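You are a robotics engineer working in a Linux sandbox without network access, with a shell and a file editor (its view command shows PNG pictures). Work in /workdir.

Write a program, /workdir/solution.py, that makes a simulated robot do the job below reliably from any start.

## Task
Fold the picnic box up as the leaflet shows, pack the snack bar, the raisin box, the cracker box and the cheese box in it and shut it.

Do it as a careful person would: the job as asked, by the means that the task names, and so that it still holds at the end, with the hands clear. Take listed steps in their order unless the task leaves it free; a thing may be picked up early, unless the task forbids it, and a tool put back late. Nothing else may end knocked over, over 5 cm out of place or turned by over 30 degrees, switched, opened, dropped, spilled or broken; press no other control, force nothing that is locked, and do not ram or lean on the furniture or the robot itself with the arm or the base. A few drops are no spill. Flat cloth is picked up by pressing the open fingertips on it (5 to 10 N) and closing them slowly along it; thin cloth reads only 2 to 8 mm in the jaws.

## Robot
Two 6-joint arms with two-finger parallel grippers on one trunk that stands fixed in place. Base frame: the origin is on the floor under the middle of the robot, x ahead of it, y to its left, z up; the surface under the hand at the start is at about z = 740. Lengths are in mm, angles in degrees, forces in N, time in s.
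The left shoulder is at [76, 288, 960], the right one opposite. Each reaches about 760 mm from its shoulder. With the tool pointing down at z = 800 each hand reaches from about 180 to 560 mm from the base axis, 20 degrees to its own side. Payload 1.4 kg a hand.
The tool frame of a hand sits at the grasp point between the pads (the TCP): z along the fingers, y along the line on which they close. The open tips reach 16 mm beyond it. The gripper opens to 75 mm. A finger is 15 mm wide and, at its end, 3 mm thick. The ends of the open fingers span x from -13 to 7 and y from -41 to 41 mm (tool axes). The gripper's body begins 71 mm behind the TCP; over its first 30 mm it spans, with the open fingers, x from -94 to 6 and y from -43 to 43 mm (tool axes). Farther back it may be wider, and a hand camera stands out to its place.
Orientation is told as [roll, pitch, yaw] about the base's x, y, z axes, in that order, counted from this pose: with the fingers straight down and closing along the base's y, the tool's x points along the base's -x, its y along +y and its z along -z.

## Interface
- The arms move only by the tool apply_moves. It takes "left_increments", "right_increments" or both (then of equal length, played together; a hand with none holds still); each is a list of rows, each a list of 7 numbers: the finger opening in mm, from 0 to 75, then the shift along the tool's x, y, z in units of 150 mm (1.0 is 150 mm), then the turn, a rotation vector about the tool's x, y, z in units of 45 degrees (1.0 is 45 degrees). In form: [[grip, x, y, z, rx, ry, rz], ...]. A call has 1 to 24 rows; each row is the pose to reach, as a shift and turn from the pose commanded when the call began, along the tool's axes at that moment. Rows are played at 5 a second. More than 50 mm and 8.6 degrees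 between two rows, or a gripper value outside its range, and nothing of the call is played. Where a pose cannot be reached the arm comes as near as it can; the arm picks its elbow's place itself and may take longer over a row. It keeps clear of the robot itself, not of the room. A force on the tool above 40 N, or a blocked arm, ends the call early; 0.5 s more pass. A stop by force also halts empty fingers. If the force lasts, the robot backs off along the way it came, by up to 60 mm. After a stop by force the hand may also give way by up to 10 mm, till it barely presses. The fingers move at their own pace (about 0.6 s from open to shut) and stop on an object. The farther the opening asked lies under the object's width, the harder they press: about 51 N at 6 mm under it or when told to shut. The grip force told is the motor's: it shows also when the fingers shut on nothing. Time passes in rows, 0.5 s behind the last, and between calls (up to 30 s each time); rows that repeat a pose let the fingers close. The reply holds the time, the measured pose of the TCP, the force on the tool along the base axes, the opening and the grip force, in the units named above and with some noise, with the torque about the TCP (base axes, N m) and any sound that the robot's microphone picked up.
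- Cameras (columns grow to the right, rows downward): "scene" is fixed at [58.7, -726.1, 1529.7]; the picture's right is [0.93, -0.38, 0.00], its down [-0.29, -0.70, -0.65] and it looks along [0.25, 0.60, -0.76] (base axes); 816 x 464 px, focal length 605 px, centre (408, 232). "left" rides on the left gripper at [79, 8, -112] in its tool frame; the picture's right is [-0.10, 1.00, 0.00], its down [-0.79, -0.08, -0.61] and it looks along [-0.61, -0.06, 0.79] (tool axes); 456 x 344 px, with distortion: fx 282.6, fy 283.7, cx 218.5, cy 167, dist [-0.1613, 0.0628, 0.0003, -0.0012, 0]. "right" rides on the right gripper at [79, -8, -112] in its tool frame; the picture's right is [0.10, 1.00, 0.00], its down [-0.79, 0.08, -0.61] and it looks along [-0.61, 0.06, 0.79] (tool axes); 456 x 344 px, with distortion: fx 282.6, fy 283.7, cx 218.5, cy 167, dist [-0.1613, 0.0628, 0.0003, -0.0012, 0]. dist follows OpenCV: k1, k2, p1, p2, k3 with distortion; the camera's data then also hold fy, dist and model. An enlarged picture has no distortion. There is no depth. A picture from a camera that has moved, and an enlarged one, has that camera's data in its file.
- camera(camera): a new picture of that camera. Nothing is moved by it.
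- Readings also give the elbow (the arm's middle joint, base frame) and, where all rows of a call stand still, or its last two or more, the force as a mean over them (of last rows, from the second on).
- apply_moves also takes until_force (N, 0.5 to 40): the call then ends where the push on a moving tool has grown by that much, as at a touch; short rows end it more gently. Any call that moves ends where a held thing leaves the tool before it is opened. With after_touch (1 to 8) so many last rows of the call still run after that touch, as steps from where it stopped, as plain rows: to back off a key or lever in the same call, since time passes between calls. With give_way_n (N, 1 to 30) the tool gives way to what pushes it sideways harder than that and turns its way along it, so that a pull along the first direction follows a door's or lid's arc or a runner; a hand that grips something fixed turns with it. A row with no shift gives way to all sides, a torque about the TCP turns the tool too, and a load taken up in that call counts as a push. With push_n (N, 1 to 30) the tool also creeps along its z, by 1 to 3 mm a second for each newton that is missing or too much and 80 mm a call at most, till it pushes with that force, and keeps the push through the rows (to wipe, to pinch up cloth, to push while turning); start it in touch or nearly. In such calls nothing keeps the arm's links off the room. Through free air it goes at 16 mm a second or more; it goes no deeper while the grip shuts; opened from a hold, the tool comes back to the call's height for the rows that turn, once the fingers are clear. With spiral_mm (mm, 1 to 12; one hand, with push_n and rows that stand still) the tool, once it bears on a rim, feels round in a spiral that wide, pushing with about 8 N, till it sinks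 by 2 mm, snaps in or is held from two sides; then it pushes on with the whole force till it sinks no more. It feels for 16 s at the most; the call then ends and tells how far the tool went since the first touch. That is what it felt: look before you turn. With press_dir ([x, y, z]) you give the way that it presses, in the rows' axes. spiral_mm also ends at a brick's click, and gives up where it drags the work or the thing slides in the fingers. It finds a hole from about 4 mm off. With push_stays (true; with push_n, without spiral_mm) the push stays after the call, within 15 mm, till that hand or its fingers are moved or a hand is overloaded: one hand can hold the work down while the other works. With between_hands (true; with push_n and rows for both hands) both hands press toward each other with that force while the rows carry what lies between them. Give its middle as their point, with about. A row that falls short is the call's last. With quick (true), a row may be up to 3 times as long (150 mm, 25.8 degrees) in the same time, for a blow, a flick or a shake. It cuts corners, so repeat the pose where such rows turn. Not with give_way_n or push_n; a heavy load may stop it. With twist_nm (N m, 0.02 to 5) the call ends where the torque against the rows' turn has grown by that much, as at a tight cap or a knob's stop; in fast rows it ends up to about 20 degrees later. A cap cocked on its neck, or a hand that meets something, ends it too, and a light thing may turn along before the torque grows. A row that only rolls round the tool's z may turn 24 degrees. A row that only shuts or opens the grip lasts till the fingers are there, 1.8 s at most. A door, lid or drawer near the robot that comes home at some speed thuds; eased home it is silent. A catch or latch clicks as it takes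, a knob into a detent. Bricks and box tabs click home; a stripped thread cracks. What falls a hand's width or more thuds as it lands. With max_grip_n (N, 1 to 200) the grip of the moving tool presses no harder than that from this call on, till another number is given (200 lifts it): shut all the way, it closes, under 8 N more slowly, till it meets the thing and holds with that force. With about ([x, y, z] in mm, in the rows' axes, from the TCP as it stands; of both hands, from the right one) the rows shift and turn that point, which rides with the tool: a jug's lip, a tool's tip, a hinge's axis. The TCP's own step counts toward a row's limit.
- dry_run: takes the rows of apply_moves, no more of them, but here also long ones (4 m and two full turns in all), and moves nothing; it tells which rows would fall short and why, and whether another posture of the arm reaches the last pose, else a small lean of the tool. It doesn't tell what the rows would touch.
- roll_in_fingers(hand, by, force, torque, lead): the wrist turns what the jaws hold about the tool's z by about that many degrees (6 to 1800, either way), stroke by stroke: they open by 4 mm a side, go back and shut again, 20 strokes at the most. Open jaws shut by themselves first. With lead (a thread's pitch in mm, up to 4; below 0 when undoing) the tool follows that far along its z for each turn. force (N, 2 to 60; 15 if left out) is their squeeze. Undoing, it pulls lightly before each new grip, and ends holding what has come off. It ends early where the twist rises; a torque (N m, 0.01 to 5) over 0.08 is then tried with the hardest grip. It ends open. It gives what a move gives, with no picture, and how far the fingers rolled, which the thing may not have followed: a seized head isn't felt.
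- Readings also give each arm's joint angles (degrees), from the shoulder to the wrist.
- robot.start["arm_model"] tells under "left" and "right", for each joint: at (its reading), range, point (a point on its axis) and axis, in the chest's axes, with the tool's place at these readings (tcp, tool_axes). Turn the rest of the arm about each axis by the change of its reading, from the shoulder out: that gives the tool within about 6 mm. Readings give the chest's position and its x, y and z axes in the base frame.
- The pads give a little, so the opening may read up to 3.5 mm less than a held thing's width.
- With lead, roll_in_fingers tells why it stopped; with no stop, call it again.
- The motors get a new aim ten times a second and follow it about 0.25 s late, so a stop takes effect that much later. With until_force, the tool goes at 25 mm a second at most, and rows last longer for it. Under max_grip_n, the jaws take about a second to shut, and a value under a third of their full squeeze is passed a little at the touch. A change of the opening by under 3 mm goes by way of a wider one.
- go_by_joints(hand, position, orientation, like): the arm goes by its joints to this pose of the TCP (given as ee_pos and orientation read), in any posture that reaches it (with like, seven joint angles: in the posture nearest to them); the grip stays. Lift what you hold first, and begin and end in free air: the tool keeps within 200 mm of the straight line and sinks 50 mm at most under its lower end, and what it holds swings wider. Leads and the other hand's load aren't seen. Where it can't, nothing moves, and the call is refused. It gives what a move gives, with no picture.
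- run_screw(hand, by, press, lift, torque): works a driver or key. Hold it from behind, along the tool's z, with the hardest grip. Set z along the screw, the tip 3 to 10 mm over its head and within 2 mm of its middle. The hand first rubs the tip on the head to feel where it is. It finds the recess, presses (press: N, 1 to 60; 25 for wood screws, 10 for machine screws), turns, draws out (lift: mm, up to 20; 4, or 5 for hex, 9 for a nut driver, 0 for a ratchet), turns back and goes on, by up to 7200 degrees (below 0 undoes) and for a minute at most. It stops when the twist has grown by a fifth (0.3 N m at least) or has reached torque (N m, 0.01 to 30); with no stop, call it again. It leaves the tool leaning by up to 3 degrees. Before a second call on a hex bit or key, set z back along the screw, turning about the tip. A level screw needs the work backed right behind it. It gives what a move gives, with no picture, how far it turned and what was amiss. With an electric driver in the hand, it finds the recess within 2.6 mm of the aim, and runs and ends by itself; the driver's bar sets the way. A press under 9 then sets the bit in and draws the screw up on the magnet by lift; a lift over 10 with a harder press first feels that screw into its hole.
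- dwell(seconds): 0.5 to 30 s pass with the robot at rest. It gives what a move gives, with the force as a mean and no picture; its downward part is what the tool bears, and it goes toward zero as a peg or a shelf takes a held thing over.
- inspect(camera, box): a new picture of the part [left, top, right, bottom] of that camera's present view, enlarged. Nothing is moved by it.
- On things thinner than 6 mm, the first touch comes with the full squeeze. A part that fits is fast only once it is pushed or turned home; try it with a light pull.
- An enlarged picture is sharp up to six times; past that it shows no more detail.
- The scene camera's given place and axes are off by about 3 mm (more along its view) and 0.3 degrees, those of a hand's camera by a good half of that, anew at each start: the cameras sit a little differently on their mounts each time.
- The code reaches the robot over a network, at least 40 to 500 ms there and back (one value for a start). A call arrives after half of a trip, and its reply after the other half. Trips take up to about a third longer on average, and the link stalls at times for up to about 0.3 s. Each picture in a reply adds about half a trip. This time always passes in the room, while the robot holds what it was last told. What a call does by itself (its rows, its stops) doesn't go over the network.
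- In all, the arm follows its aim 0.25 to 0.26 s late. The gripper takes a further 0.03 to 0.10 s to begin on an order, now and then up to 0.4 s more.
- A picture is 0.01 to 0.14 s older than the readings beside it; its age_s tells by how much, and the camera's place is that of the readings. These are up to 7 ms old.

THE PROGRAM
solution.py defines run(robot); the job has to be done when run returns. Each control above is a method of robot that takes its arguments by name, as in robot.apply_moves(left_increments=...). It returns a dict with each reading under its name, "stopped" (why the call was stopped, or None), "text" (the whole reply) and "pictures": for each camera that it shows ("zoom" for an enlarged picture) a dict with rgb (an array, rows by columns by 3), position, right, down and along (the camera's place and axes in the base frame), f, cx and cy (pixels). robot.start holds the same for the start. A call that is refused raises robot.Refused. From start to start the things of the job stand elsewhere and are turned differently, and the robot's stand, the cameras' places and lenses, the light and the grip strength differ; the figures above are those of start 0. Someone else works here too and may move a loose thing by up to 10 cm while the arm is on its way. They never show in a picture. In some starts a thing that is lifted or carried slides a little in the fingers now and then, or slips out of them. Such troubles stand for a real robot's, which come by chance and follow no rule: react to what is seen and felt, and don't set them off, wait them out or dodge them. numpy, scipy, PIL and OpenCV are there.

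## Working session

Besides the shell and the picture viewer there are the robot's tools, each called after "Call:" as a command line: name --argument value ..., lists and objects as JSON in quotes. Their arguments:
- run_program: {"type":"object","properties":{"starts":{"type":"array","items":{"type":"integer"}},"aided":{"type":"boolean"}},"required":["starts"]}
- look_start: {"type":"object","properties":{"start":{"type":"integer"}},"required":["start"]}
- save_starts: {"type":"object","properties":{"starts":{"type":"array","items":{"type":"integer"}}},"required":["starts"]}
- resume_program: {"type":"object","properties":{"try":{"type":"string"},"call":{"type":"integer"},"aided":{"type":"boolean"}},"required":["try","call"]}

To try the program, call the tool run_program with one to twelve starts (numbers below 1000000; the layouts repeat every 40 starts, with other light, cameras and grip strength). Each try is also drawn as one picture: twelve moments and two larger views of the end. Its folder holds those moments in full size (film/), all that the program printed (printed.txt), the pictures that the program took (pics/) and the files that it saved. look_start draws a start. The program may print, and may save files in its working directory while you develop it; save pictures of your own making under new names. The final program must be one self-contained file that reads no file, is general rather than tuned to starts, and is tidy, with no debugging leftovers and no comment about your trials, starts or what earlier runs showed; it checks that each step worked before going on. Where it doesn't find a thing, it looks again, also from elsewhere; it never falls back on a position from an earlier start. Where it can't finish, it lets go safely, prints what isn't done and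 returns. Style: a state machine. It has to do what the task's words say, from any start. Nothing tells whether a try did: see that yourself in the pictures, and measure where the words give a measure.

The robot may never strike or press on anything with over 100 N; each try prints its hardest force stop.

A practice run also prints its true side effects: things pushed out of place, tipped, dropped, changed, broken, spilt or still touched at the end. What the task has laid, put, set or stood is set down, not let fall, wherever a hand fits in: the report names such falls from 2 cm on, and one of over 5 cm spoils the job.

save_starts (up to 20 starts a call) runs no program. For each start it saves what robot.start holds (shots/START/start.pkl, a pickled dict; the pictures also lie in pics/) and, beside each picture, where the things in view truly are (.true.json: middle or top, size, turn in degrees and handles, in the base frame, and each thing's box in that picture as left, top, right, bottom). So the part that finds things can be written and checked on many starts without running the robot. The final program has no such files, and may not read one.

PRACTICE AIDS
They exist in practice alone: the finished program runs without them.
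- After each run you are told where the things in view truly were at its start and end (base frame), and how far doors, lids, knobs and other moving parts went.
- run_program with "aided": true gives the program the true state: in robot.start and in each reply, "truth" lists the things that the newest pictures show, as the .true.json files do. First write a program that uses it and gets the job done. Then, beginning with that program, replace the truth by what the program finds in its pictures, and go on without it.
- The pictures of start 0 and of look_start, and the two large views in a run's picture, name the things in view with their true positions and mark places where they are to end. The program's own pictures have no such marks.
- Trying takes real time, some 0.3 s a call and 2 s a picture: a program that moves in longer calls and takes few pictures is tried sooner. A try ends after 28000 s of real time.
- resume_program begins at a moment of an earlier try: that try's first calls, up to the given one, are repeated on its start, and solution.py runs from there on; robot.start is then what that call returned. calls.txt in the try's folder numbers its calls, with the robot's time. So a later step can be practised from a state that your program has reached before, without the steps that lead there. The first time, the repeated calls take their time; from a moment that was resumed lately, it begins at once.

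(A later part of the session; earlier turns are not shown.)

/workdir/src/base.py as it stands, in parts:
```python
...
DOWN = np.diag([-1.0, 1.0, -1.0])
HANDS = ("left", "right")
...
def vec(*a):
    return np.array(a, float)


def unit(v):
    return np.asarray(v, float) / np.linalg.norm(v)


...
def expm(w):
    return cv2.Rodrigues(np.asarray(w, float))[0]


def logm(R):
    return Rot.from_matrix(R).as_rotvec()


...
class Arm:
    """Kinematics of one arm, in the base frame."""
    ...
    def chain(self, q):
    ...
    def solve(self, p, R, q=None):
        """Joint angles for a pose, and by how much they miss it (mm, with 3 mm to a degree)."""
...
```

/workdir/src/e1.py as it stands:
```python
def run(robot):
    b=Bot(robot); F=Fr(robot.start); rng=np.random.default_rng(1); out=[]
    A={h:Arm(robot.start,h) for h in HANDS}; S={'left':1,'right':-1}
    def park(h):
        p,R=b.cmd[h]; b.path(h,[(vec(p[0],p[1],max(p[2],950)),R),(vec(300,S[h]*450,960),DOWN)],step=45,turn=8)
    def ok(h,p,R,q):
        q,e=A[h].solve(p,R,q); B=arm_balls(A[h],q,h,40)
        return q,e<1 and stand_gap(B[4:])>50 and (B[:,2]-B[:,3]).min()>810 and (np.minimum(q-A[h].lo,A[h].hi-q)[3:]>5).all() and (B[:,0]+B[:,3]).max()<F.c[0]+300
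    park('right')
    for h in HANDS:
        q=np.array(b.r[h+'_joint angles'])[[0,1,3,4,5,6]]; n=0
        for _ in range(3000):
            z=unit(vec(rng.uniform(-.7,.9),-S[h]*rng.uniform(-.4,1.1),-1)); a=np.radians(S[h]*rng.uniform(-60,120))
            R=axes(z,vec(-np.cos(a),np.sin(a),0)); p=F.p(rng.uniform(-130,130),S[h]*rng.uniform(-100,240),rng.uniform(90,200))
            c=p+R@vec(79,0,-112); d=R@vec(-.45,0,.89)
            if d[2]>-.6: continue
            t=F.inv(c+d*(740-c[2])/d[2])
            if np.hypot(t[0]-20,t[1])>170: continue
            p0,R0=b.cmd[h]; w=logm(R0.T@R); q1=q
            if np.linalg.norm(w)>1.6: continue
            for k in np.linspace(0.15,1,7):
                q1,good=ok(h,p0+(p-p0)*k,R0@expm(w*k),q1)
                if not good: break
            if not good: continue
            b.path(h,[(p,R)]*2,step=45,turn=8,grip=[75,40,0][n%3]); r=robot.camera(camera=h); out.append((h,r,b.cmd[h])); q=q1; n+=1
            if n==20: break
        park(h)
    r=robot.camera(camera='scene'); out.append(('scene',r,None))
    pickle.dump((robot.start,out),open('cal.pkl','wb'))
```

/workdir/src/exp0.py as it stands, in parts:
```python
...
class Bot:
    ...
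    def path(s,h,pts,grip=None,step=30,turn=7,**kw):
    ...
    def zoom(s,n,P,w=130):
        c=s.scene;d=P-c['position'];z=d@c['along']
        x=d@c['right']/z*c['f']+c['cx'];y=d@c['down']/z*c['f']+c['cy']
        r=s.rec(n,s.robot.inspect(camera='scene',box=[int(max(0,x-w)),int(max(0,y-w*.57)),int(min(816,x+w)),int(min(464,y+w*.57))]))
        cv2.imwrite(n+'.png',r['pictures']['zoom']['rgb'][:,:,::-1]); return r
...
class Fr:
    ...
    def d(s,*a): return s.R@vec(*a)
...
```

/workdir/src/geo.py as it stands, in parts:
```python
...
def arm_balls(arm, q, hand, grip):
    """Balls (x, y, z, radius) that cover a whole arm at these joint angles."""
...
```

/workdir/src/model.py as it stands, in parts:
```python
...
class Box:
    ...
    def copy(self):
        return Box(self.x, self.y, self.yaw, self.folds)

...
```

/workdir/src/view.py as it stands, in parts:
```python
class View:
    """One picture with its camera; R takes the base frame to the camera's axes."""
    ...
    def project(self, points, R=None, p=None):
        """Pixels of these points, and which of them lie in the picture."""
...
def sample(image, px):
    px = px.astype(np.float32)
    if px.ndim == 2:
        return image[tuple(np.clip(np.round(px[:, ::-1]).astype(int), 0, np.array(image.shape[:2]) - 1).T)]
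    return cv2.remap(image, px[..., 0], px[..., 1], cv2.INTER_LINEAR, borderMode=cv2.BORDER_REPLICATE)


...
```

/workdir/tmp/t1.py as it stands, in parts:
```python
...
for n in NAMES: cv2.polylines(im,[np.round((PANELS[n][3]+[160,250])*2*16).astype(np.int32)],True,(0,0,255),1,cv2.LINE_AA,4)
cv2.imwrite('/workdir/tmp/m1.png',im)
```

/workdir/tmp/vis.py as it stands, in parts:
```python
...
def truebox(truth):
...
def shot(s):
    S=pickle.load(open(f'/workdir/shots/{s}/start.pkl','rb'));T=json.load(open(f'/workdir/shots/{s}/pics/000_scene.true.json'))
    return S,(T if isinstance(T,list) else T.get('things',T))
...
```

```bash
cd /workdir; cat > tmp/t3.py <<'E'
exec(open('/workdir/tmp/vis.py').read())
from scipy.optimize import least_squares
D=pickle.load(open('/workdir/tmp/cal.pkl','rb'))
def grav(A,q):
    p,R,P,ax=A.chain(q);cs=[((P[1]+P[2])/2,1.4,2),((P[2]+P[3])/2,1.0,3),(P[4],.45,4),(p+R@vec(-43,0,-130),.9,6)]
    return np.array([sum(m*np.cross(c-P[j],vec(0,0,-9.8))@ax[j]/1000 for c,m,n in cs if j<n) for j in range(6)])
groups={'off':(6,3.),'base':(3,5.),'brot':(2,1.),'tool':(3,4.),'trot':(3,.4),'sag':(4,1.),'play':(5,.7),'gain':(6,.02),'link':(4,2.),'sin':(12,.7)}
def model(A,q,p,R,cp,cR,X):
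    g=grav(A,q);dq=X['off'].copy();dq[1:5]+=X['sag']*g[1:5]/vec(8,5,1.5,1);dq[1:]+=X['play']*np.tanh(g[1:]/.05);dq+=X['gain']*(q-A.q0)+X['sin'][:6]*np.sin(np.radians(q))+X['sin'][6:]*np.cos(np.radians(q))
    p0,R0,_,_=A.chain(q);p1,R1,P,ax=A.chain(q+dq)
    L=X['link'];p1=p1+L[0]*unit(P[2]-P[1])+L[1]*unit(P[3]-P[2])+L[2]*ax[1]+L[3]*np.cross(ax[3],ax[4])
    Rb=expm(np.radians(np.r_[X['brot'],0]));pt=A.point[0]+Rb@(p+p1-p0-A.point[0])+X['base'];Rt=Rb@R1@R0.T@R
    return pt,Rt,pt+Rt@(R.T@(cp-p)+X['tool']),cR@R@expm(np.radians(X['trot']))@Rt.T
for use in (['off'],['off','base'],['off','tool','trot'],['off','base','tool','trot'],['off','sag','tool','trot'],['off','sag','play','tool','trot'],['off','base','sag','play','tool','trot'],['off','base','link','tool','trot'],['off','sin','tool','trot'],list(groups)):
    res=[]
    for (s,h),L in D.items():
        if len(L)<9: continue
        A=Arm(shot(s)[0],h);sp=np.concatenate([np.full(groups[g][0],groups[g][1]) for g in use])
        def un(x):
            X={g:np.zeros(n) for g,(n,_) in groups.items()};i=0
            for g in use: X[g]=x[i:i+groups[g][0]];i+=groups[g][0]
            return X
        def raw(x):
            o=[]
            for q,p,R,cp,cR,y,sd,cmd,E,r in L:
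                pt,Rt,c2,R2=model(A,q,p,R,cp,cR,un(x));Rm=cR@expm(np.radians(y[3:])).T;k=cR@(p-cp)*1.6
                o.append(np.r_[cp+y[:3]+Rm.T@k-c2-R2.T@k,np.degrees(logm(Rm.T@R2))])
            return np.array(o)
        f=lambda x:np.r_[(raw(x)/vec(.7,.7,1,.25,.25,.2)).ravel(),x/sp]
        o=least_squares(f,sp*0,loss='soft_l1',x_scale=sp,max_nfev=12);e=raw(o.x)
        res.append(f"{s}{h[0]}{len(L)}: {np.sqrt((e[:,:3]**2).sum(1).mean()):.1f}mm {np.sqrt((e[:,3:]**2).sum(1).mean()):.2f}d")
        if use==['off','base','sag','play','tool','trot']: print('    ',s,h,{g:un(o.x)[g].round(1).tolist() for g in use})
    print('+'.join(use),res)
E
time python3 tmp/t3.py
```

```text
off ['0l16: 3.6mm 0.47d', '0r19: 6.9mm 0.42d', '5l18: 3.6mm 0.63d', '5r20: 1.8mm 0.31d', '13l20: 4.3mm 0.63d']
off+base ['0l16: 2.8mm 0.49d', '0r19: 1.8mm 0.45d', '5l18: 1.8mm 0.40d', '5r20: 1.6mm 0.30d', '13l20: 2.6mm 0.45d']
off+tool+trot ['0l16: 2.5mm 0.39d', '0r19: 5.3mm 0.46d', '5l18: 2.6mm 0.57d', '5r20: 1.5mm 0.30d', '13l20: 2.9mm 0.61d']
off+base+tool+trot ['0l16: 1.9mm 0.44d', '0r19: 1.5mm 0.41d', '5l18: 1.6mm 0.35d', '5r20: 1.5mm 0.27d', '13l20: 1.8mm 0.39d']
off+sag+tool+trot ['0l16: 2.0mm 0.35d', '0r19: 3.8mm 0.69d', '5l18: 2.1mm 0.54d', '5r20: 1.3mm 0.26d', '13l20: 2.3mm 0.52d']
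off+sag+play+tool+trot ['0l16: 2.0mm 0.34d', '0r19: 3.8mm 0.71d', '5l18: 2.1mm 0.49d', '5r20: 1.4mm 0.24d', '13l20: 2.3mm 0.52d']
     0 left {'off': [-0.0, -0.3, -0.5, 0.3, 0.8, 1.4], 'base': [5.1, -0.9, -0.7], 'sag': [0.1, 1.8, 0.4, -0.5], 'play': [-0.0, -0.0, 0.1, 0.1, 0.3], 'tool': [0.6, -2.8, 1.8], 'trot': [0.2, 0.3, -0.0]}
     0 right {'off': [-0.3, -0.1, 0.0, 2.5, -0.6, 0.4], 'base': [15.0, -0.9, 0.5], 'sag': [-0.1, 1.1, 0.8, -0.4], 'play': [-0.0, 0.0, 0.1, 0.1, 0.1], 'tool': [-0.1, 1.1, -0.0], 'trot': [-0.2, 0.1, 0.0]}
     5 left {'off': [0.2, -0.5, -0.3, -3.5, 0.9, -0.5], 'base': [-11.1, -1.4, -0.6], 'sag': [0.5, 1.0, -0.0, 0.5], 'play': [-0.0, -0.0, 0.2, 0.0, 0.3], 'tool': [-0.3, -1.5, -0.2], 'trot': [0.3, 0.0, -0.0]}
     5 right {'off': [0.3, -0.2, 0.2, -1.5, 1.1, 2.6], 'base': [-3.2, -0.9, 2.7], 'sag': [-0.0, 0.4, 1.0, -0.9], 'play': [-0.0, 0.0, 0.1, 0.3, 0.2], 'tool': [0.3, 0.1, -0.2], 'trot': [-0.0, -0.2, -0.0]}
     13 left {'off': [-0.9, -0.1, -0.8, -3.5, -1.1, 1.3], 'base': [-12.7, 0.8, 2.9], 'sag': [0.3, 1.6, 0.4, 0.1], 'play': [-0.0, -0.0, 0.3, 0.1, 0.1], 'tool': [-1.6, -1.5, -0.0], 'trot': [0.4, 0.1, -0.0]}
off+base+sag+play+tool+trot ['0l16: 1.6mm 0.33d', '0r19: 1.3mm 0.30d', '5l18: 1.2mm 0.26d', '5r20: 1.3mm 0.22d', '13l20: 1.5mm 0.24d']
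off+base+link+tool+trot ['0l16: 1.8mm 0.39d', '0r19: 1.4mm 0.37d', '5l18: 1.2mm 0.32d', '5r20: 1.3mm 0.26d', '13l20: 1.6mm 0.36d']
off+sin+tool+trot ['0l16: 2.1mm 0.34d', '0r19: 3.0mm 0.74d', '5l18: 2.0mm 0.54d', '5r20: 1.3mm 0.27d', '13l20: 2.2mm 0.51d']
off+base+brot+tool+trot+sag+play+gain+link+sin ['0l16: 0.9mm 0.21d', '0r19: 1.3mm 0.26d', '5l18: 0.8mm 0.20d', '5r20: 1.2mm 0.19d', '13l20: 0.9mm 0.15d']
real	2m53.398s
user	2m55.847s
sys	0m0.179s
```

```bash
cd /workdir
cat > tmp/t4.py <<'E'
exec(open('/workdir/tmp/vis.py').read())
def pose(r,h): return np.array(r[h+'_ee_pos'],float), Rot.from_euler('xyz',r[h+'_orientation'],degrees=True).as_matrix()@DOWN
print(sorted({[t for t in shot(s)[1] if t['name']=='picnic box'][0]['foot_top_z'][0] for s in range(40)}))
for s in (0,36,5,13):
    S,out=pickle.load(open(f'/workdir/runs/021_start{s}/cal.pkl','rb'));A={h:Arm(S,h) for h in HANDS};G=[]
    for n,(h,r,cmd) in enumerate(out[:-1]):
        v=View(r['pictures'][h]);p0,R0=pose(S,h);v0=View(S['pictures'][h]);R=v.R.T@v0.R@R0;p=v.p-R@R0.T@(v0.p-p0);q,err=A[h].solve(p,R)
        o=HANDS[h=='left'];qo,_=A[o].solve(vec(300,450 if o=='left' else -450,960),DOWN)
        a=arm_balls(A[h],q,h,40);b=arm_balls(A[o],qo,o,75);d=np.linalg.norm(a[:,None,:3]-b[None,:,:3],axis=2)-a[:,None,3]-b[None,:,3]
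        ref=np.linalg.norm(p-cmd[0])<.6 and np.linalg.norm(logm(R.T@cmd[1]))<.002
        G.append((round(d.min()),h[0],ref,p.round().tolist()))
    print(s,[g for g in G if g[2]][:5],sorted(G)[:2],out[19][2][0].round())
E
python3 tmp/t4.py
```

```text
[740.0]
0 [(385, 'r', np.True_, [358.0, -119.0, 851.0]), (340, 'r', np.True_, [285.0, -95.0, 871.0])] [(129, 'l', np.False_, [218.0, -68.0, 877.0]), (151, 'l', np.False_, [224.0, -133.0, 933.0])] [325.  51. 885.]
36 [] [(259, 'r', np.False_, [321.0, 17.0, 878.0]), (263, 'l', np.False_, [289.0, -35.0, 936.0])] [341. 273. 930.]
5 [(467, 'r', np.True_, [303.0, -208.0, 905.0]), (468, 'r', np.True_, [303.0, -209.0, 905.0]), (468, 'r', np.True_, [303.0, -209.0, 905.0]), (473, 'r', np.True_, [324.0, -188.0, 897.0]), (478, 'r', np.True_, [327.0, -195.0, 895.0])] [(123, 'l', np.False_, [267.0, -108.0, 890.0]), (203, 'l', np.False_, [347.0, -108.0, 844.0])] [317. -17. 853.]
13 [] [(73, 'l', np.False_, [216.0, -144.0, 878.0]), (76, 'l', np.False_, [227.0, -211.0, 936.0])] [425.  24. 852.]
```

View /workdir/runs/021_start5/film.png

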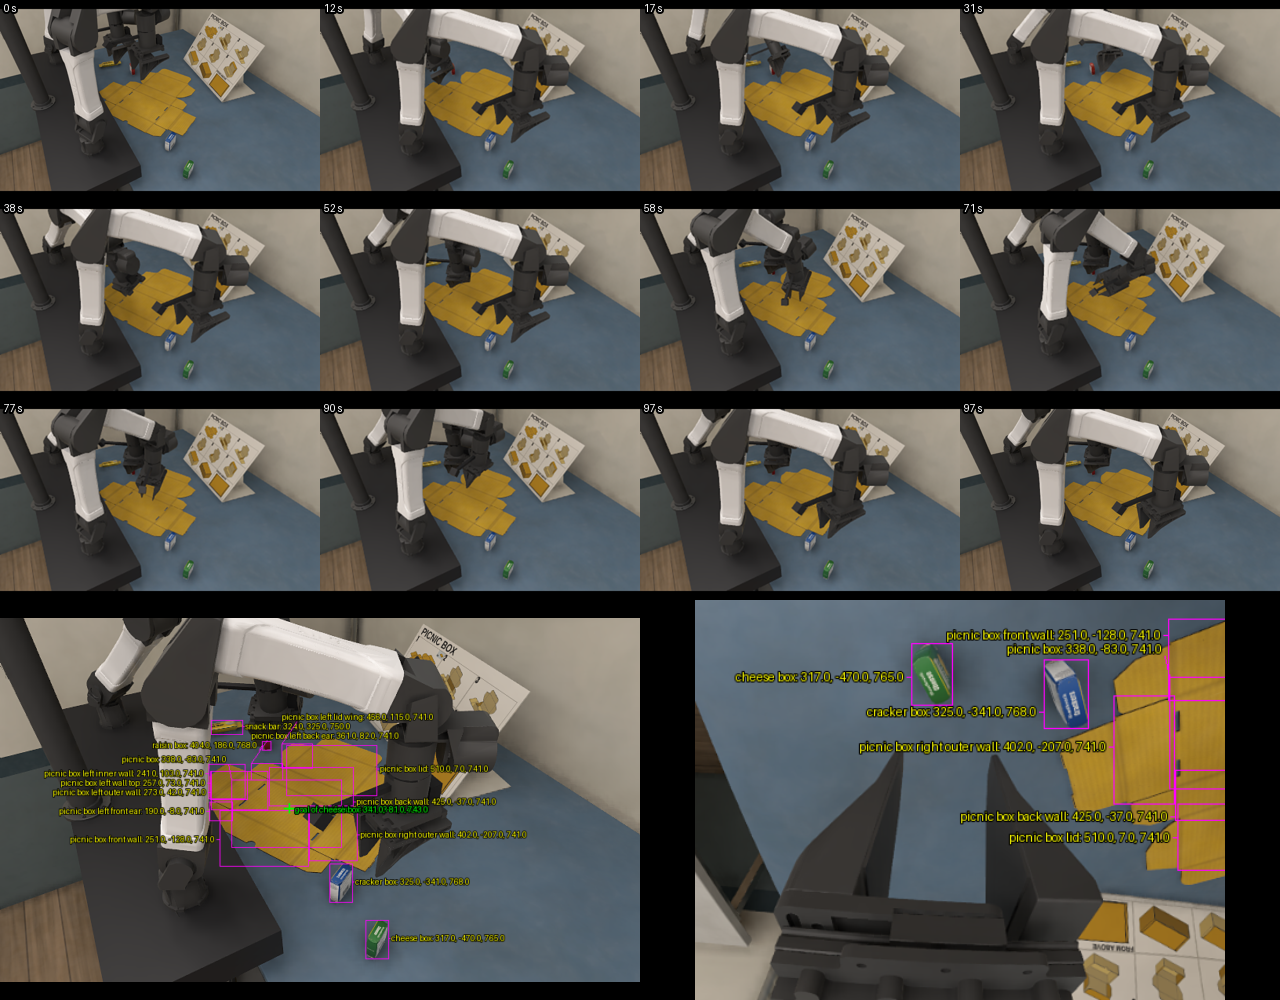

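```bash
cd /workdir
tail -34 runs/020_start0/calls.txt | tr '\n' ';'
python3 - <<'E'
s=open('/workdir/runs/020_start0/solution.py').read()
s=s[s.index('def run(robot)'):]
s=s.replace("fold(80,0,'80'); fold(80,0,'80 again'); fold(80,25,'80 held')","").replace("fold(120,0,'120'); fold(150,0,'150'); fold(172,0,'172'); fold(185,0,'185');fold(185,20,'185 held')","for w in (0,5,10,15,30,60,90): fold(141,w,f'141 held {w}')")
s=s.replace("if wait: b.r=robot.dwell(seconds=wait)","while wait>0: b.r=robot.dwell(seconds=min(30,wait)); wait-=30").replace("if th>140: b.zoom(f'z{th}',F.p(0,110,50))","")
s=s.replace("A=list(np.arange(10,th,10))+[th]","A=list(np.arange(10 if not wait else 50,th,10))+[th]").replace("b.path('left',[P(a,rd(a),tl(a)) for a in A[::-1]],step=15)","b.path('left',[P(a,rd(a),tl(a)) for a in A[::-1] if a>=50],step=15)")
s=s.replace("    b.zoom('zz'","    for k in range(3): b.r=robot.dwell(seconds=30); show('later')\n    b.zoom('zz'")
open('/workdir/src/e1.py','w').write(s)
E
cat src/base.py src/exp0.py src/e1.py > solution.py
```

```text
39 63.4 s camera;40 65.3 s apply_moves;41 66.7 s apply_moves;42 68.5 s apply_moves;43 69.7 s apply_moves;44 73.3 s apply_moves;45 77.0 s apply_moves;46 80.5 s apply_moves;47 84.2 s apply_moves;48 87.7 s apply_moves;49 113.3 s dwell;50 116.9 s apply_moves;51 121.9 s apply_moves;52 126.9 s apply_moves;53 132.3 s apply_moves;54 133.1 s apply_moves;55 133.2 s inspect;56 138.7 s apply_moves;57 139.5 s apply_moves;58 144.9 s apply_moves;59 146.5 s apply_moves;60 146.6 s inspect;61 147.8 s apply_moves;62 153.2 s apply_moves;63 157.5 s apply_moves;64 157.5 s inspect;65 159.3 s apply_moves;66 164.7 s apply_moves;67 168.3 s apply_moves;68 188.9 s dwell;69 189.0 s inspect;70 194.5 s apply_moves;71 196.1 s apply_moves;72 196.2 s inspect;
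```

Call:
resume_program --try "018_start0" --call 38 --aided true

```text
start 0: the program ran to its end; ended at 435 s after 33 calls; force stops 0; side effects: picnic is still touched; picture: runs/022_start0/film.png
truly, at the start (base frame, mm): picnic box middle [345.0, -52.0, 741.0], turned -88.0 degrees; snack bar middle [372.0, 305.0, 750.0], turned 10.0 degrees; picnic box inside top [349.0, -52.0, 743.0], turned -88.0 degrees; cracker box middle [448.0, -316.0, 768.0], turned -113.0 degrees; cheese box middle [322.0, -456.0, 765.0], turned -31.0 degrees; picnic box left outer wall middle [341.0, 88.0, 741.0], turned to 0.0 degrees (shut 90.0, open 0.0); picnic box right inner wall middle [351.0, -261.0, 741.0], turned to 0.0 degrees (shut 90.0, open 0.0); picnic box left wall top middle [340.0, 123.0, 741.0], turned to 0.0 degrees (shut 90.0, open 0.0); picnic box right wall top middle [350.0, -227.0, 741.0], turned to 0.0 degrees (shut 90.0, open 0.0); picnic box left inner wall middle [339.0, 157.0, 741.0], turned to 0.0 degrees (shut 90.0, open 0.0); picnic box left front ear middle [245.0, 80.0, 741.0], turned to -0.0 degrees (shut 90.0, open 0.0); picnic box right outer wall middle [349.0, -192.0, 741.0], turned to 0.0 degrees (shut 90.0, open 0.0); picnic box right front ear middle [253.0, -189.0, 741.0], turned to -0.0 degrees (shut 90.0, open 0.0); picnic box left back ear middle [438.0, 86.0, 741.0], turned to 0.0 degrees (shut 90.0, open 0.0); picnic box right back ear middle [446.0, -184.0, 741.0], turned to 0.0 degrees (shut 90.0, open 0.0); picnic box front wall middle [248.0, -55.0, 741.0], turned to 0.0 degrees (shut 90.0, open 0.0)
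truly, at the end (base frame, mm): picnic box middle [342.0, -44.0, 741.0], turned -89.0 degrees; snack bar middle [372.0, 305.0, 750.0], turned 10.0 degrees; picnic box inside top [346.0, -44.0, 743.0], turned -89.0 degrees; raisin box middle [223.0, 159.0, 768.0], turned -116.0 degrees; cracker box middle [448.0, -316.0, 768.0], turned -113.0 degrees; cheese box middle [322.0, -456.0, 765.0], turned -31.0 degrees; picnic box right outer wall middle [346.0, -184.0, 742.0], turned to 0.1 degrees (shut 90.0, open 0.0); picnic box left inner wall middle [340.0, 75.0, 842.0], turned to 0.7 degrees (shut 90.0, open 0.0); picnic box left wall top middle [340.0, 72.0, 808.0], turned to 0.7 degrees (shut 90.0, open 0.0); picnic box right wall top middle [347.0, -219.0, 742.0], turned to -0.1 degrees (shut 90.0, open 0.0); picnic box left outer wall middle [340.0, 68.0, 773.0], turned to 83.3 degrees (shut 90.0, open 0.0); picnic box right back ear middle [442.0, -176.0, 742.0], turned to 0.1 degrees (shut 90.0, open 0.0); picnic box right front ear middle [249.0, -181.0, 742.0], turned to 0.0 degrees (shut 90.0, open 0.0); picnic box right inner wall middle [348.0, -253.0, 742.0], turned to -0.1 degrees (shut 90.0, open 0.0); picnic box back wall middle [441.0, -41.0, 741.0], turned to 0.0 degrees (shut 90.0, open 0.0); picnic box front wall middle [245.0, -46.0, 742.0], turned to 0.0 degrees (shut 90.0, open 0.0)
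truly, parts that move: picnic box left outer wall turns from 90 (shut) to 0 (open) degrees: 0 at the start, 0 to 140.7 on the way, 83.3 at the end; picnic box right inner wall turns from 90 (shut) to 0 (open) degrees: 0 at the start, -0.1 to 0 on the way, -0.1 at the end; picnic box left wall top turns from 90 (shut) to 0 (open) degrees: 0 at the start, -0.6 to 4.1 on the way, 0.7 at the end; picnic box right wall top turns from 90 (shut) to 0 (open) degrees: 0 at the start, -0.1 to 0 on the way, -0.1 at the end; picnic box left inner wall turns from 90 (shut) to 0 (open) degrees: 0 at the start, -0.4 to 2.9 on the way, 0.7 at the end; picnic box left front ear turns from 90 (shut) to 0 (open) degrees: -0 at the start, -0 to -0 on the way, -0 at the end; picnic box right outer wall turns from 90 (shut) to 0 (open) degrees: 0 at the start, 0 to 0.1 on the way, 0.1 at the end; picnic box right front ear turns from 90 (shut) to 0 (open) degrees: -0 at the start, -0 to 0.1 on the way, 0 at the end
free [22.9, 0, 0] [ 3.  1. -3.] [345.0, -51.0]
141 held 0 [140.0, 1.4, 1.4] [-2.  5.  6.] [344.0, -49.0]
   off [73.2, 1.3, 1.2] [-0.  0.  2.] [344.0, -49.0]
141 held 5 [139.9, 1.2, 1.2] [-1.  3.  4.] [344.0, -49.0]
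   off [81.8, 1.1, 1.1] [-3. -0.  2.] [344.0, -48.0]
141 held 10 [140.3, 1.1, 1.1] [1. 2. 4.] [344.0, -48.0]
   off [83.1, 1.0, 1.1] [-4. -0.  1.] [344.0, -48.0]
141 held 15 [140.4, 1.0, 1.0] [-0.  3.  5.] [344.0, -48.0]
   off [83.2, 1.0, 1.0] [ 0. -0.  2.] [344.0, -47.0]
141 held 30 [140.6, 1.0, 1.0] [1. 4. 6.] [344.0, -47.0]
   off [83.3, 0, 1.0] [-0.  0.  2.] [344.0, -47.0]
141 held 60 [140.7, 0, 0] [-1.  2.  6.] [343.0, -46.0]
   off [83.4, 0, 0] [-3. -1.  2.] [343.0, -46.0]
141 held 90 [140.6, 0, 0] [-0.  2.  6.] [343.0, -46.0]
   off [83.4, 0, 0] [0. 0. 1.] [343.0, -46.0]
later [83.4, 0, 0] [-1.  0.  0.] [343.0, -45.0]
later [83.3, 0, 0] [-1.  0.  0.] [343.0, -44.0]
later [83.3, 0, 0] [-0.  1.  0.] [342.0, -44.0]
```

```bash
cd /workdir
cat > tmp/t5.py <<'E'
exec(open('/workdir/tmp/vis.py').read())
xx,yy=np.meshgrid(np.arange(-300,700,4.),np.arange(-800,800,4.),indexing='ij')
A=np.zeros(xx.shape+(3,));W=np.zeros(xx.shape)+1e-6;sn=[];one=[]
for s in range(40):
    S,T=shot(s);B=truebox(T);v=View(S['pictures']['scene'])
    px,ok=v.project(np.c_[xx.ravel()+B.x,yy.ravel()+B.y,np.full(xx.size,740.)]);px=px.reshape(xx.shape+(2,));ok=ok.reshape(xx.shape)
    im=sample(v.rgb,px)*ok[...,None];A+=im;W+=ok
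    if s in(1,2,3,7,9,13,17,21): one.append(cv2.resize(im[::-1,::-1,::-1].astype(np.uint8),None,fx=.9,fy=.9,interpolation=cv2.INTER_AREA))
    for t in T:
        if t['name'] in('snack bar','raisin box','cracker box','cheese box'): sn.append((t['centre'][0]-B.x,t['centre'][1]-B.y,t['name'][:3],t['centre'][0],t['centre'][1]))
    if s%40<40: print((s,round(B.x),round(B.y),round(B.yaw)),end=' ')
im=cv2.resize((A/W[...,None])[::-1,::-1,::-1].astype(np.uint8),None,fx=3,fy=3)
f=lambda x,y:(int((800-y)*.75),int((700-x)*.75))
for x,y,n,_,_ in sn: cv2.circle(im,f(x,y),4,{'sna':(0,255,255),'rai':(0,0,255),'cra':(255,0,0),'che':(0,255,0)}[n],-1)
for x in range(-300,700,100): cv2.putText(im,str(x),f(x,800),0,.4,(255,255,255));cv2.line(im,f(x,760),f(x,-800),(200,200,200))
for y in range(-700,800,100): cv2.putText(im,str(y),f(-295,y),0,.4,(255,255,255));cv2.line(im,f(-280,y),f(700,y),(200,200,200))
o=np.vstack([np.hstack(one[:4]),np.hstack(one[4:])]);o=cv2.resize(o,(1200,o.shape[0]*1200//o.shape[1]))
cv2.imwrite('/workdir/tmp/m1.png',np.vstack([im,o]))
a=np.array([(x[3],abs(x[4])) for x in sn]);print(a.min(0),a.max(0))
E
python3 tmp/t5.py
```

```text
(0, 345, -52, 2) (1, 413, -72, 8) (2, 272, -73, 16) (3, 419, -28, 17) (4, 355, -108, 20) (5, 338, -83, 27) (6, 429, 63, 18) (7, 310, -39, 11) (8, 326, 52, 18) (9, 432, 76, 31) (10, 413, -29, -17) (11, 291, 38, 2) (12, 373, -22, -16) (13, 344, -124, 4) (14, 439, 131, 35) (15, 344, -35, -4) (16, 441, -29, 7) (17, 337, -74, -25) (18, 419, 0, -8) (19, 330, 83, -16) (20, 372, 29, 34) (21, 375, -57, -32) (22, 413, -10, -17) (23, 321, 19, -18) (24, 321, -41, 31) (25, 367, 30, -8) (26, 326, 108, -2) (27, 424, -61, 23) (28, 284, 28, 9) (29, 275, 53, -14) (30, 419, 38, 12) (31, 312, 33, 2) (32, 318, -54, 29) (33, 277, 91, -9) (34, 420, -60, 7) (35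, 447, -13, 3) (36, 418, 38, -3) (37, 343, 103, -32) (38, 323, 104, 16) (39, 393, -34, 19) [231. 106.] [751. 501.]
```

View /workdir/tmp/m1.png

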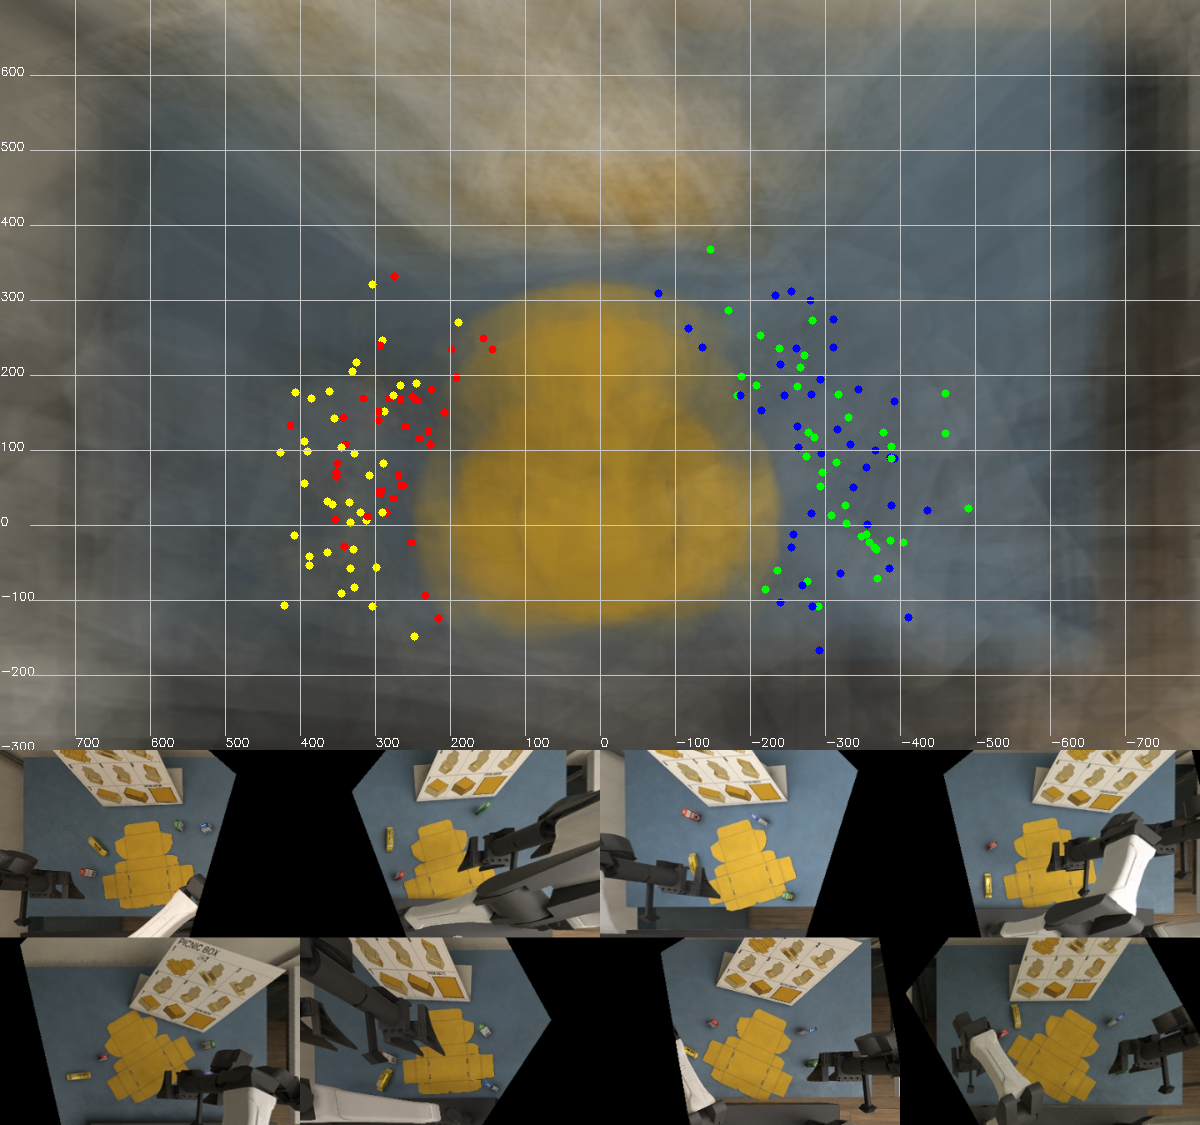

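```bash
cd /workdir
cat > tmp/t6.py <<'E'
exec(open('/workdir/tmp/vis.py').read())
rows=[]
uu,vv=np.meshgrid(np.arange(-120,250,10.),np.arange(-90,91,10.))
ring=np.array([(u,s*v) for u,v in[(-100,185),(-150,60),(-150,0),(100,190),(130,180),(200,175),(280,130),(0,260),(40,260),(-40,260),(80,200),(-80,200)] for s in(1,-1)],float)
for s in range(40):
    S,T=shot(s);B=truebox(T)
    for c in('scene','left','right'):
        v=View(S['pictures'][c]);k=(v.warm>.55)&(v.green>-.6)&(v.green<0)&(v.light>30);t=(v.warm<-.1)&(v.green>.05)&(v.light>45)
        g=(v.light<70)[250:,100:380]&(abs(v.warm)<.35)[250:,100:380] if c!='scene' else None
        if k.sum()>1500 and t.sum()>1500: rows.append((s,c=='scene',np.median(v.warm[k]),np.median(v.green[k]),np.median(v.light[k]),np.median(v.warm[t]),np.median(v.green[t]),np.median(v.light[t]),np.median(v.warm[250:,100:380][g]) if g is not None else 0,np.percentile(v.warm[t],90)))
a=np.array(rows,float);np.set_printoptions(precision=2,suppress=True,linewidth=150)
print('cardwarm green light tablewarm green light grip t90');print(np.percentile(a[:,2:],[0,5,50,95,100],axis=0));print(a[a[:,0]==36])
E
python3 tmp/t6.py
```

```text
cardwarm green light tablewarm green light grip t90
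[[  0.59  -0.31  81.3   -0.43   0.09  62.78  -0.09  -0.37]
 [  1.13  -0.3   93.36  -0.36   0.1   71.07   0.    -0.3 ]
 [  1.3   -0.23 112.31  -0.23   0.15  91.71   0.06  -0.2 ]
 [  1.43  -0.18 147.75  -0.13   0.22 123.47   0.22  -0.11]
 [  1.52  -0.13 156.3   -0.11   0.27 133.99   0.27  -0.1 ]]
[[ 36.     1.     1.3   -0.23 142.9   -0.23   0.16 123.36   0.    -0.2 ]
 [ 36.     0.     1.35  -0.22 118.54  -0.2    0.17  84.33   0.15  -0.18]
 [ 36.     0.     1.33  -0.24 120.49  -0.2    0.14 104.06   0.13  -0.17]]
```

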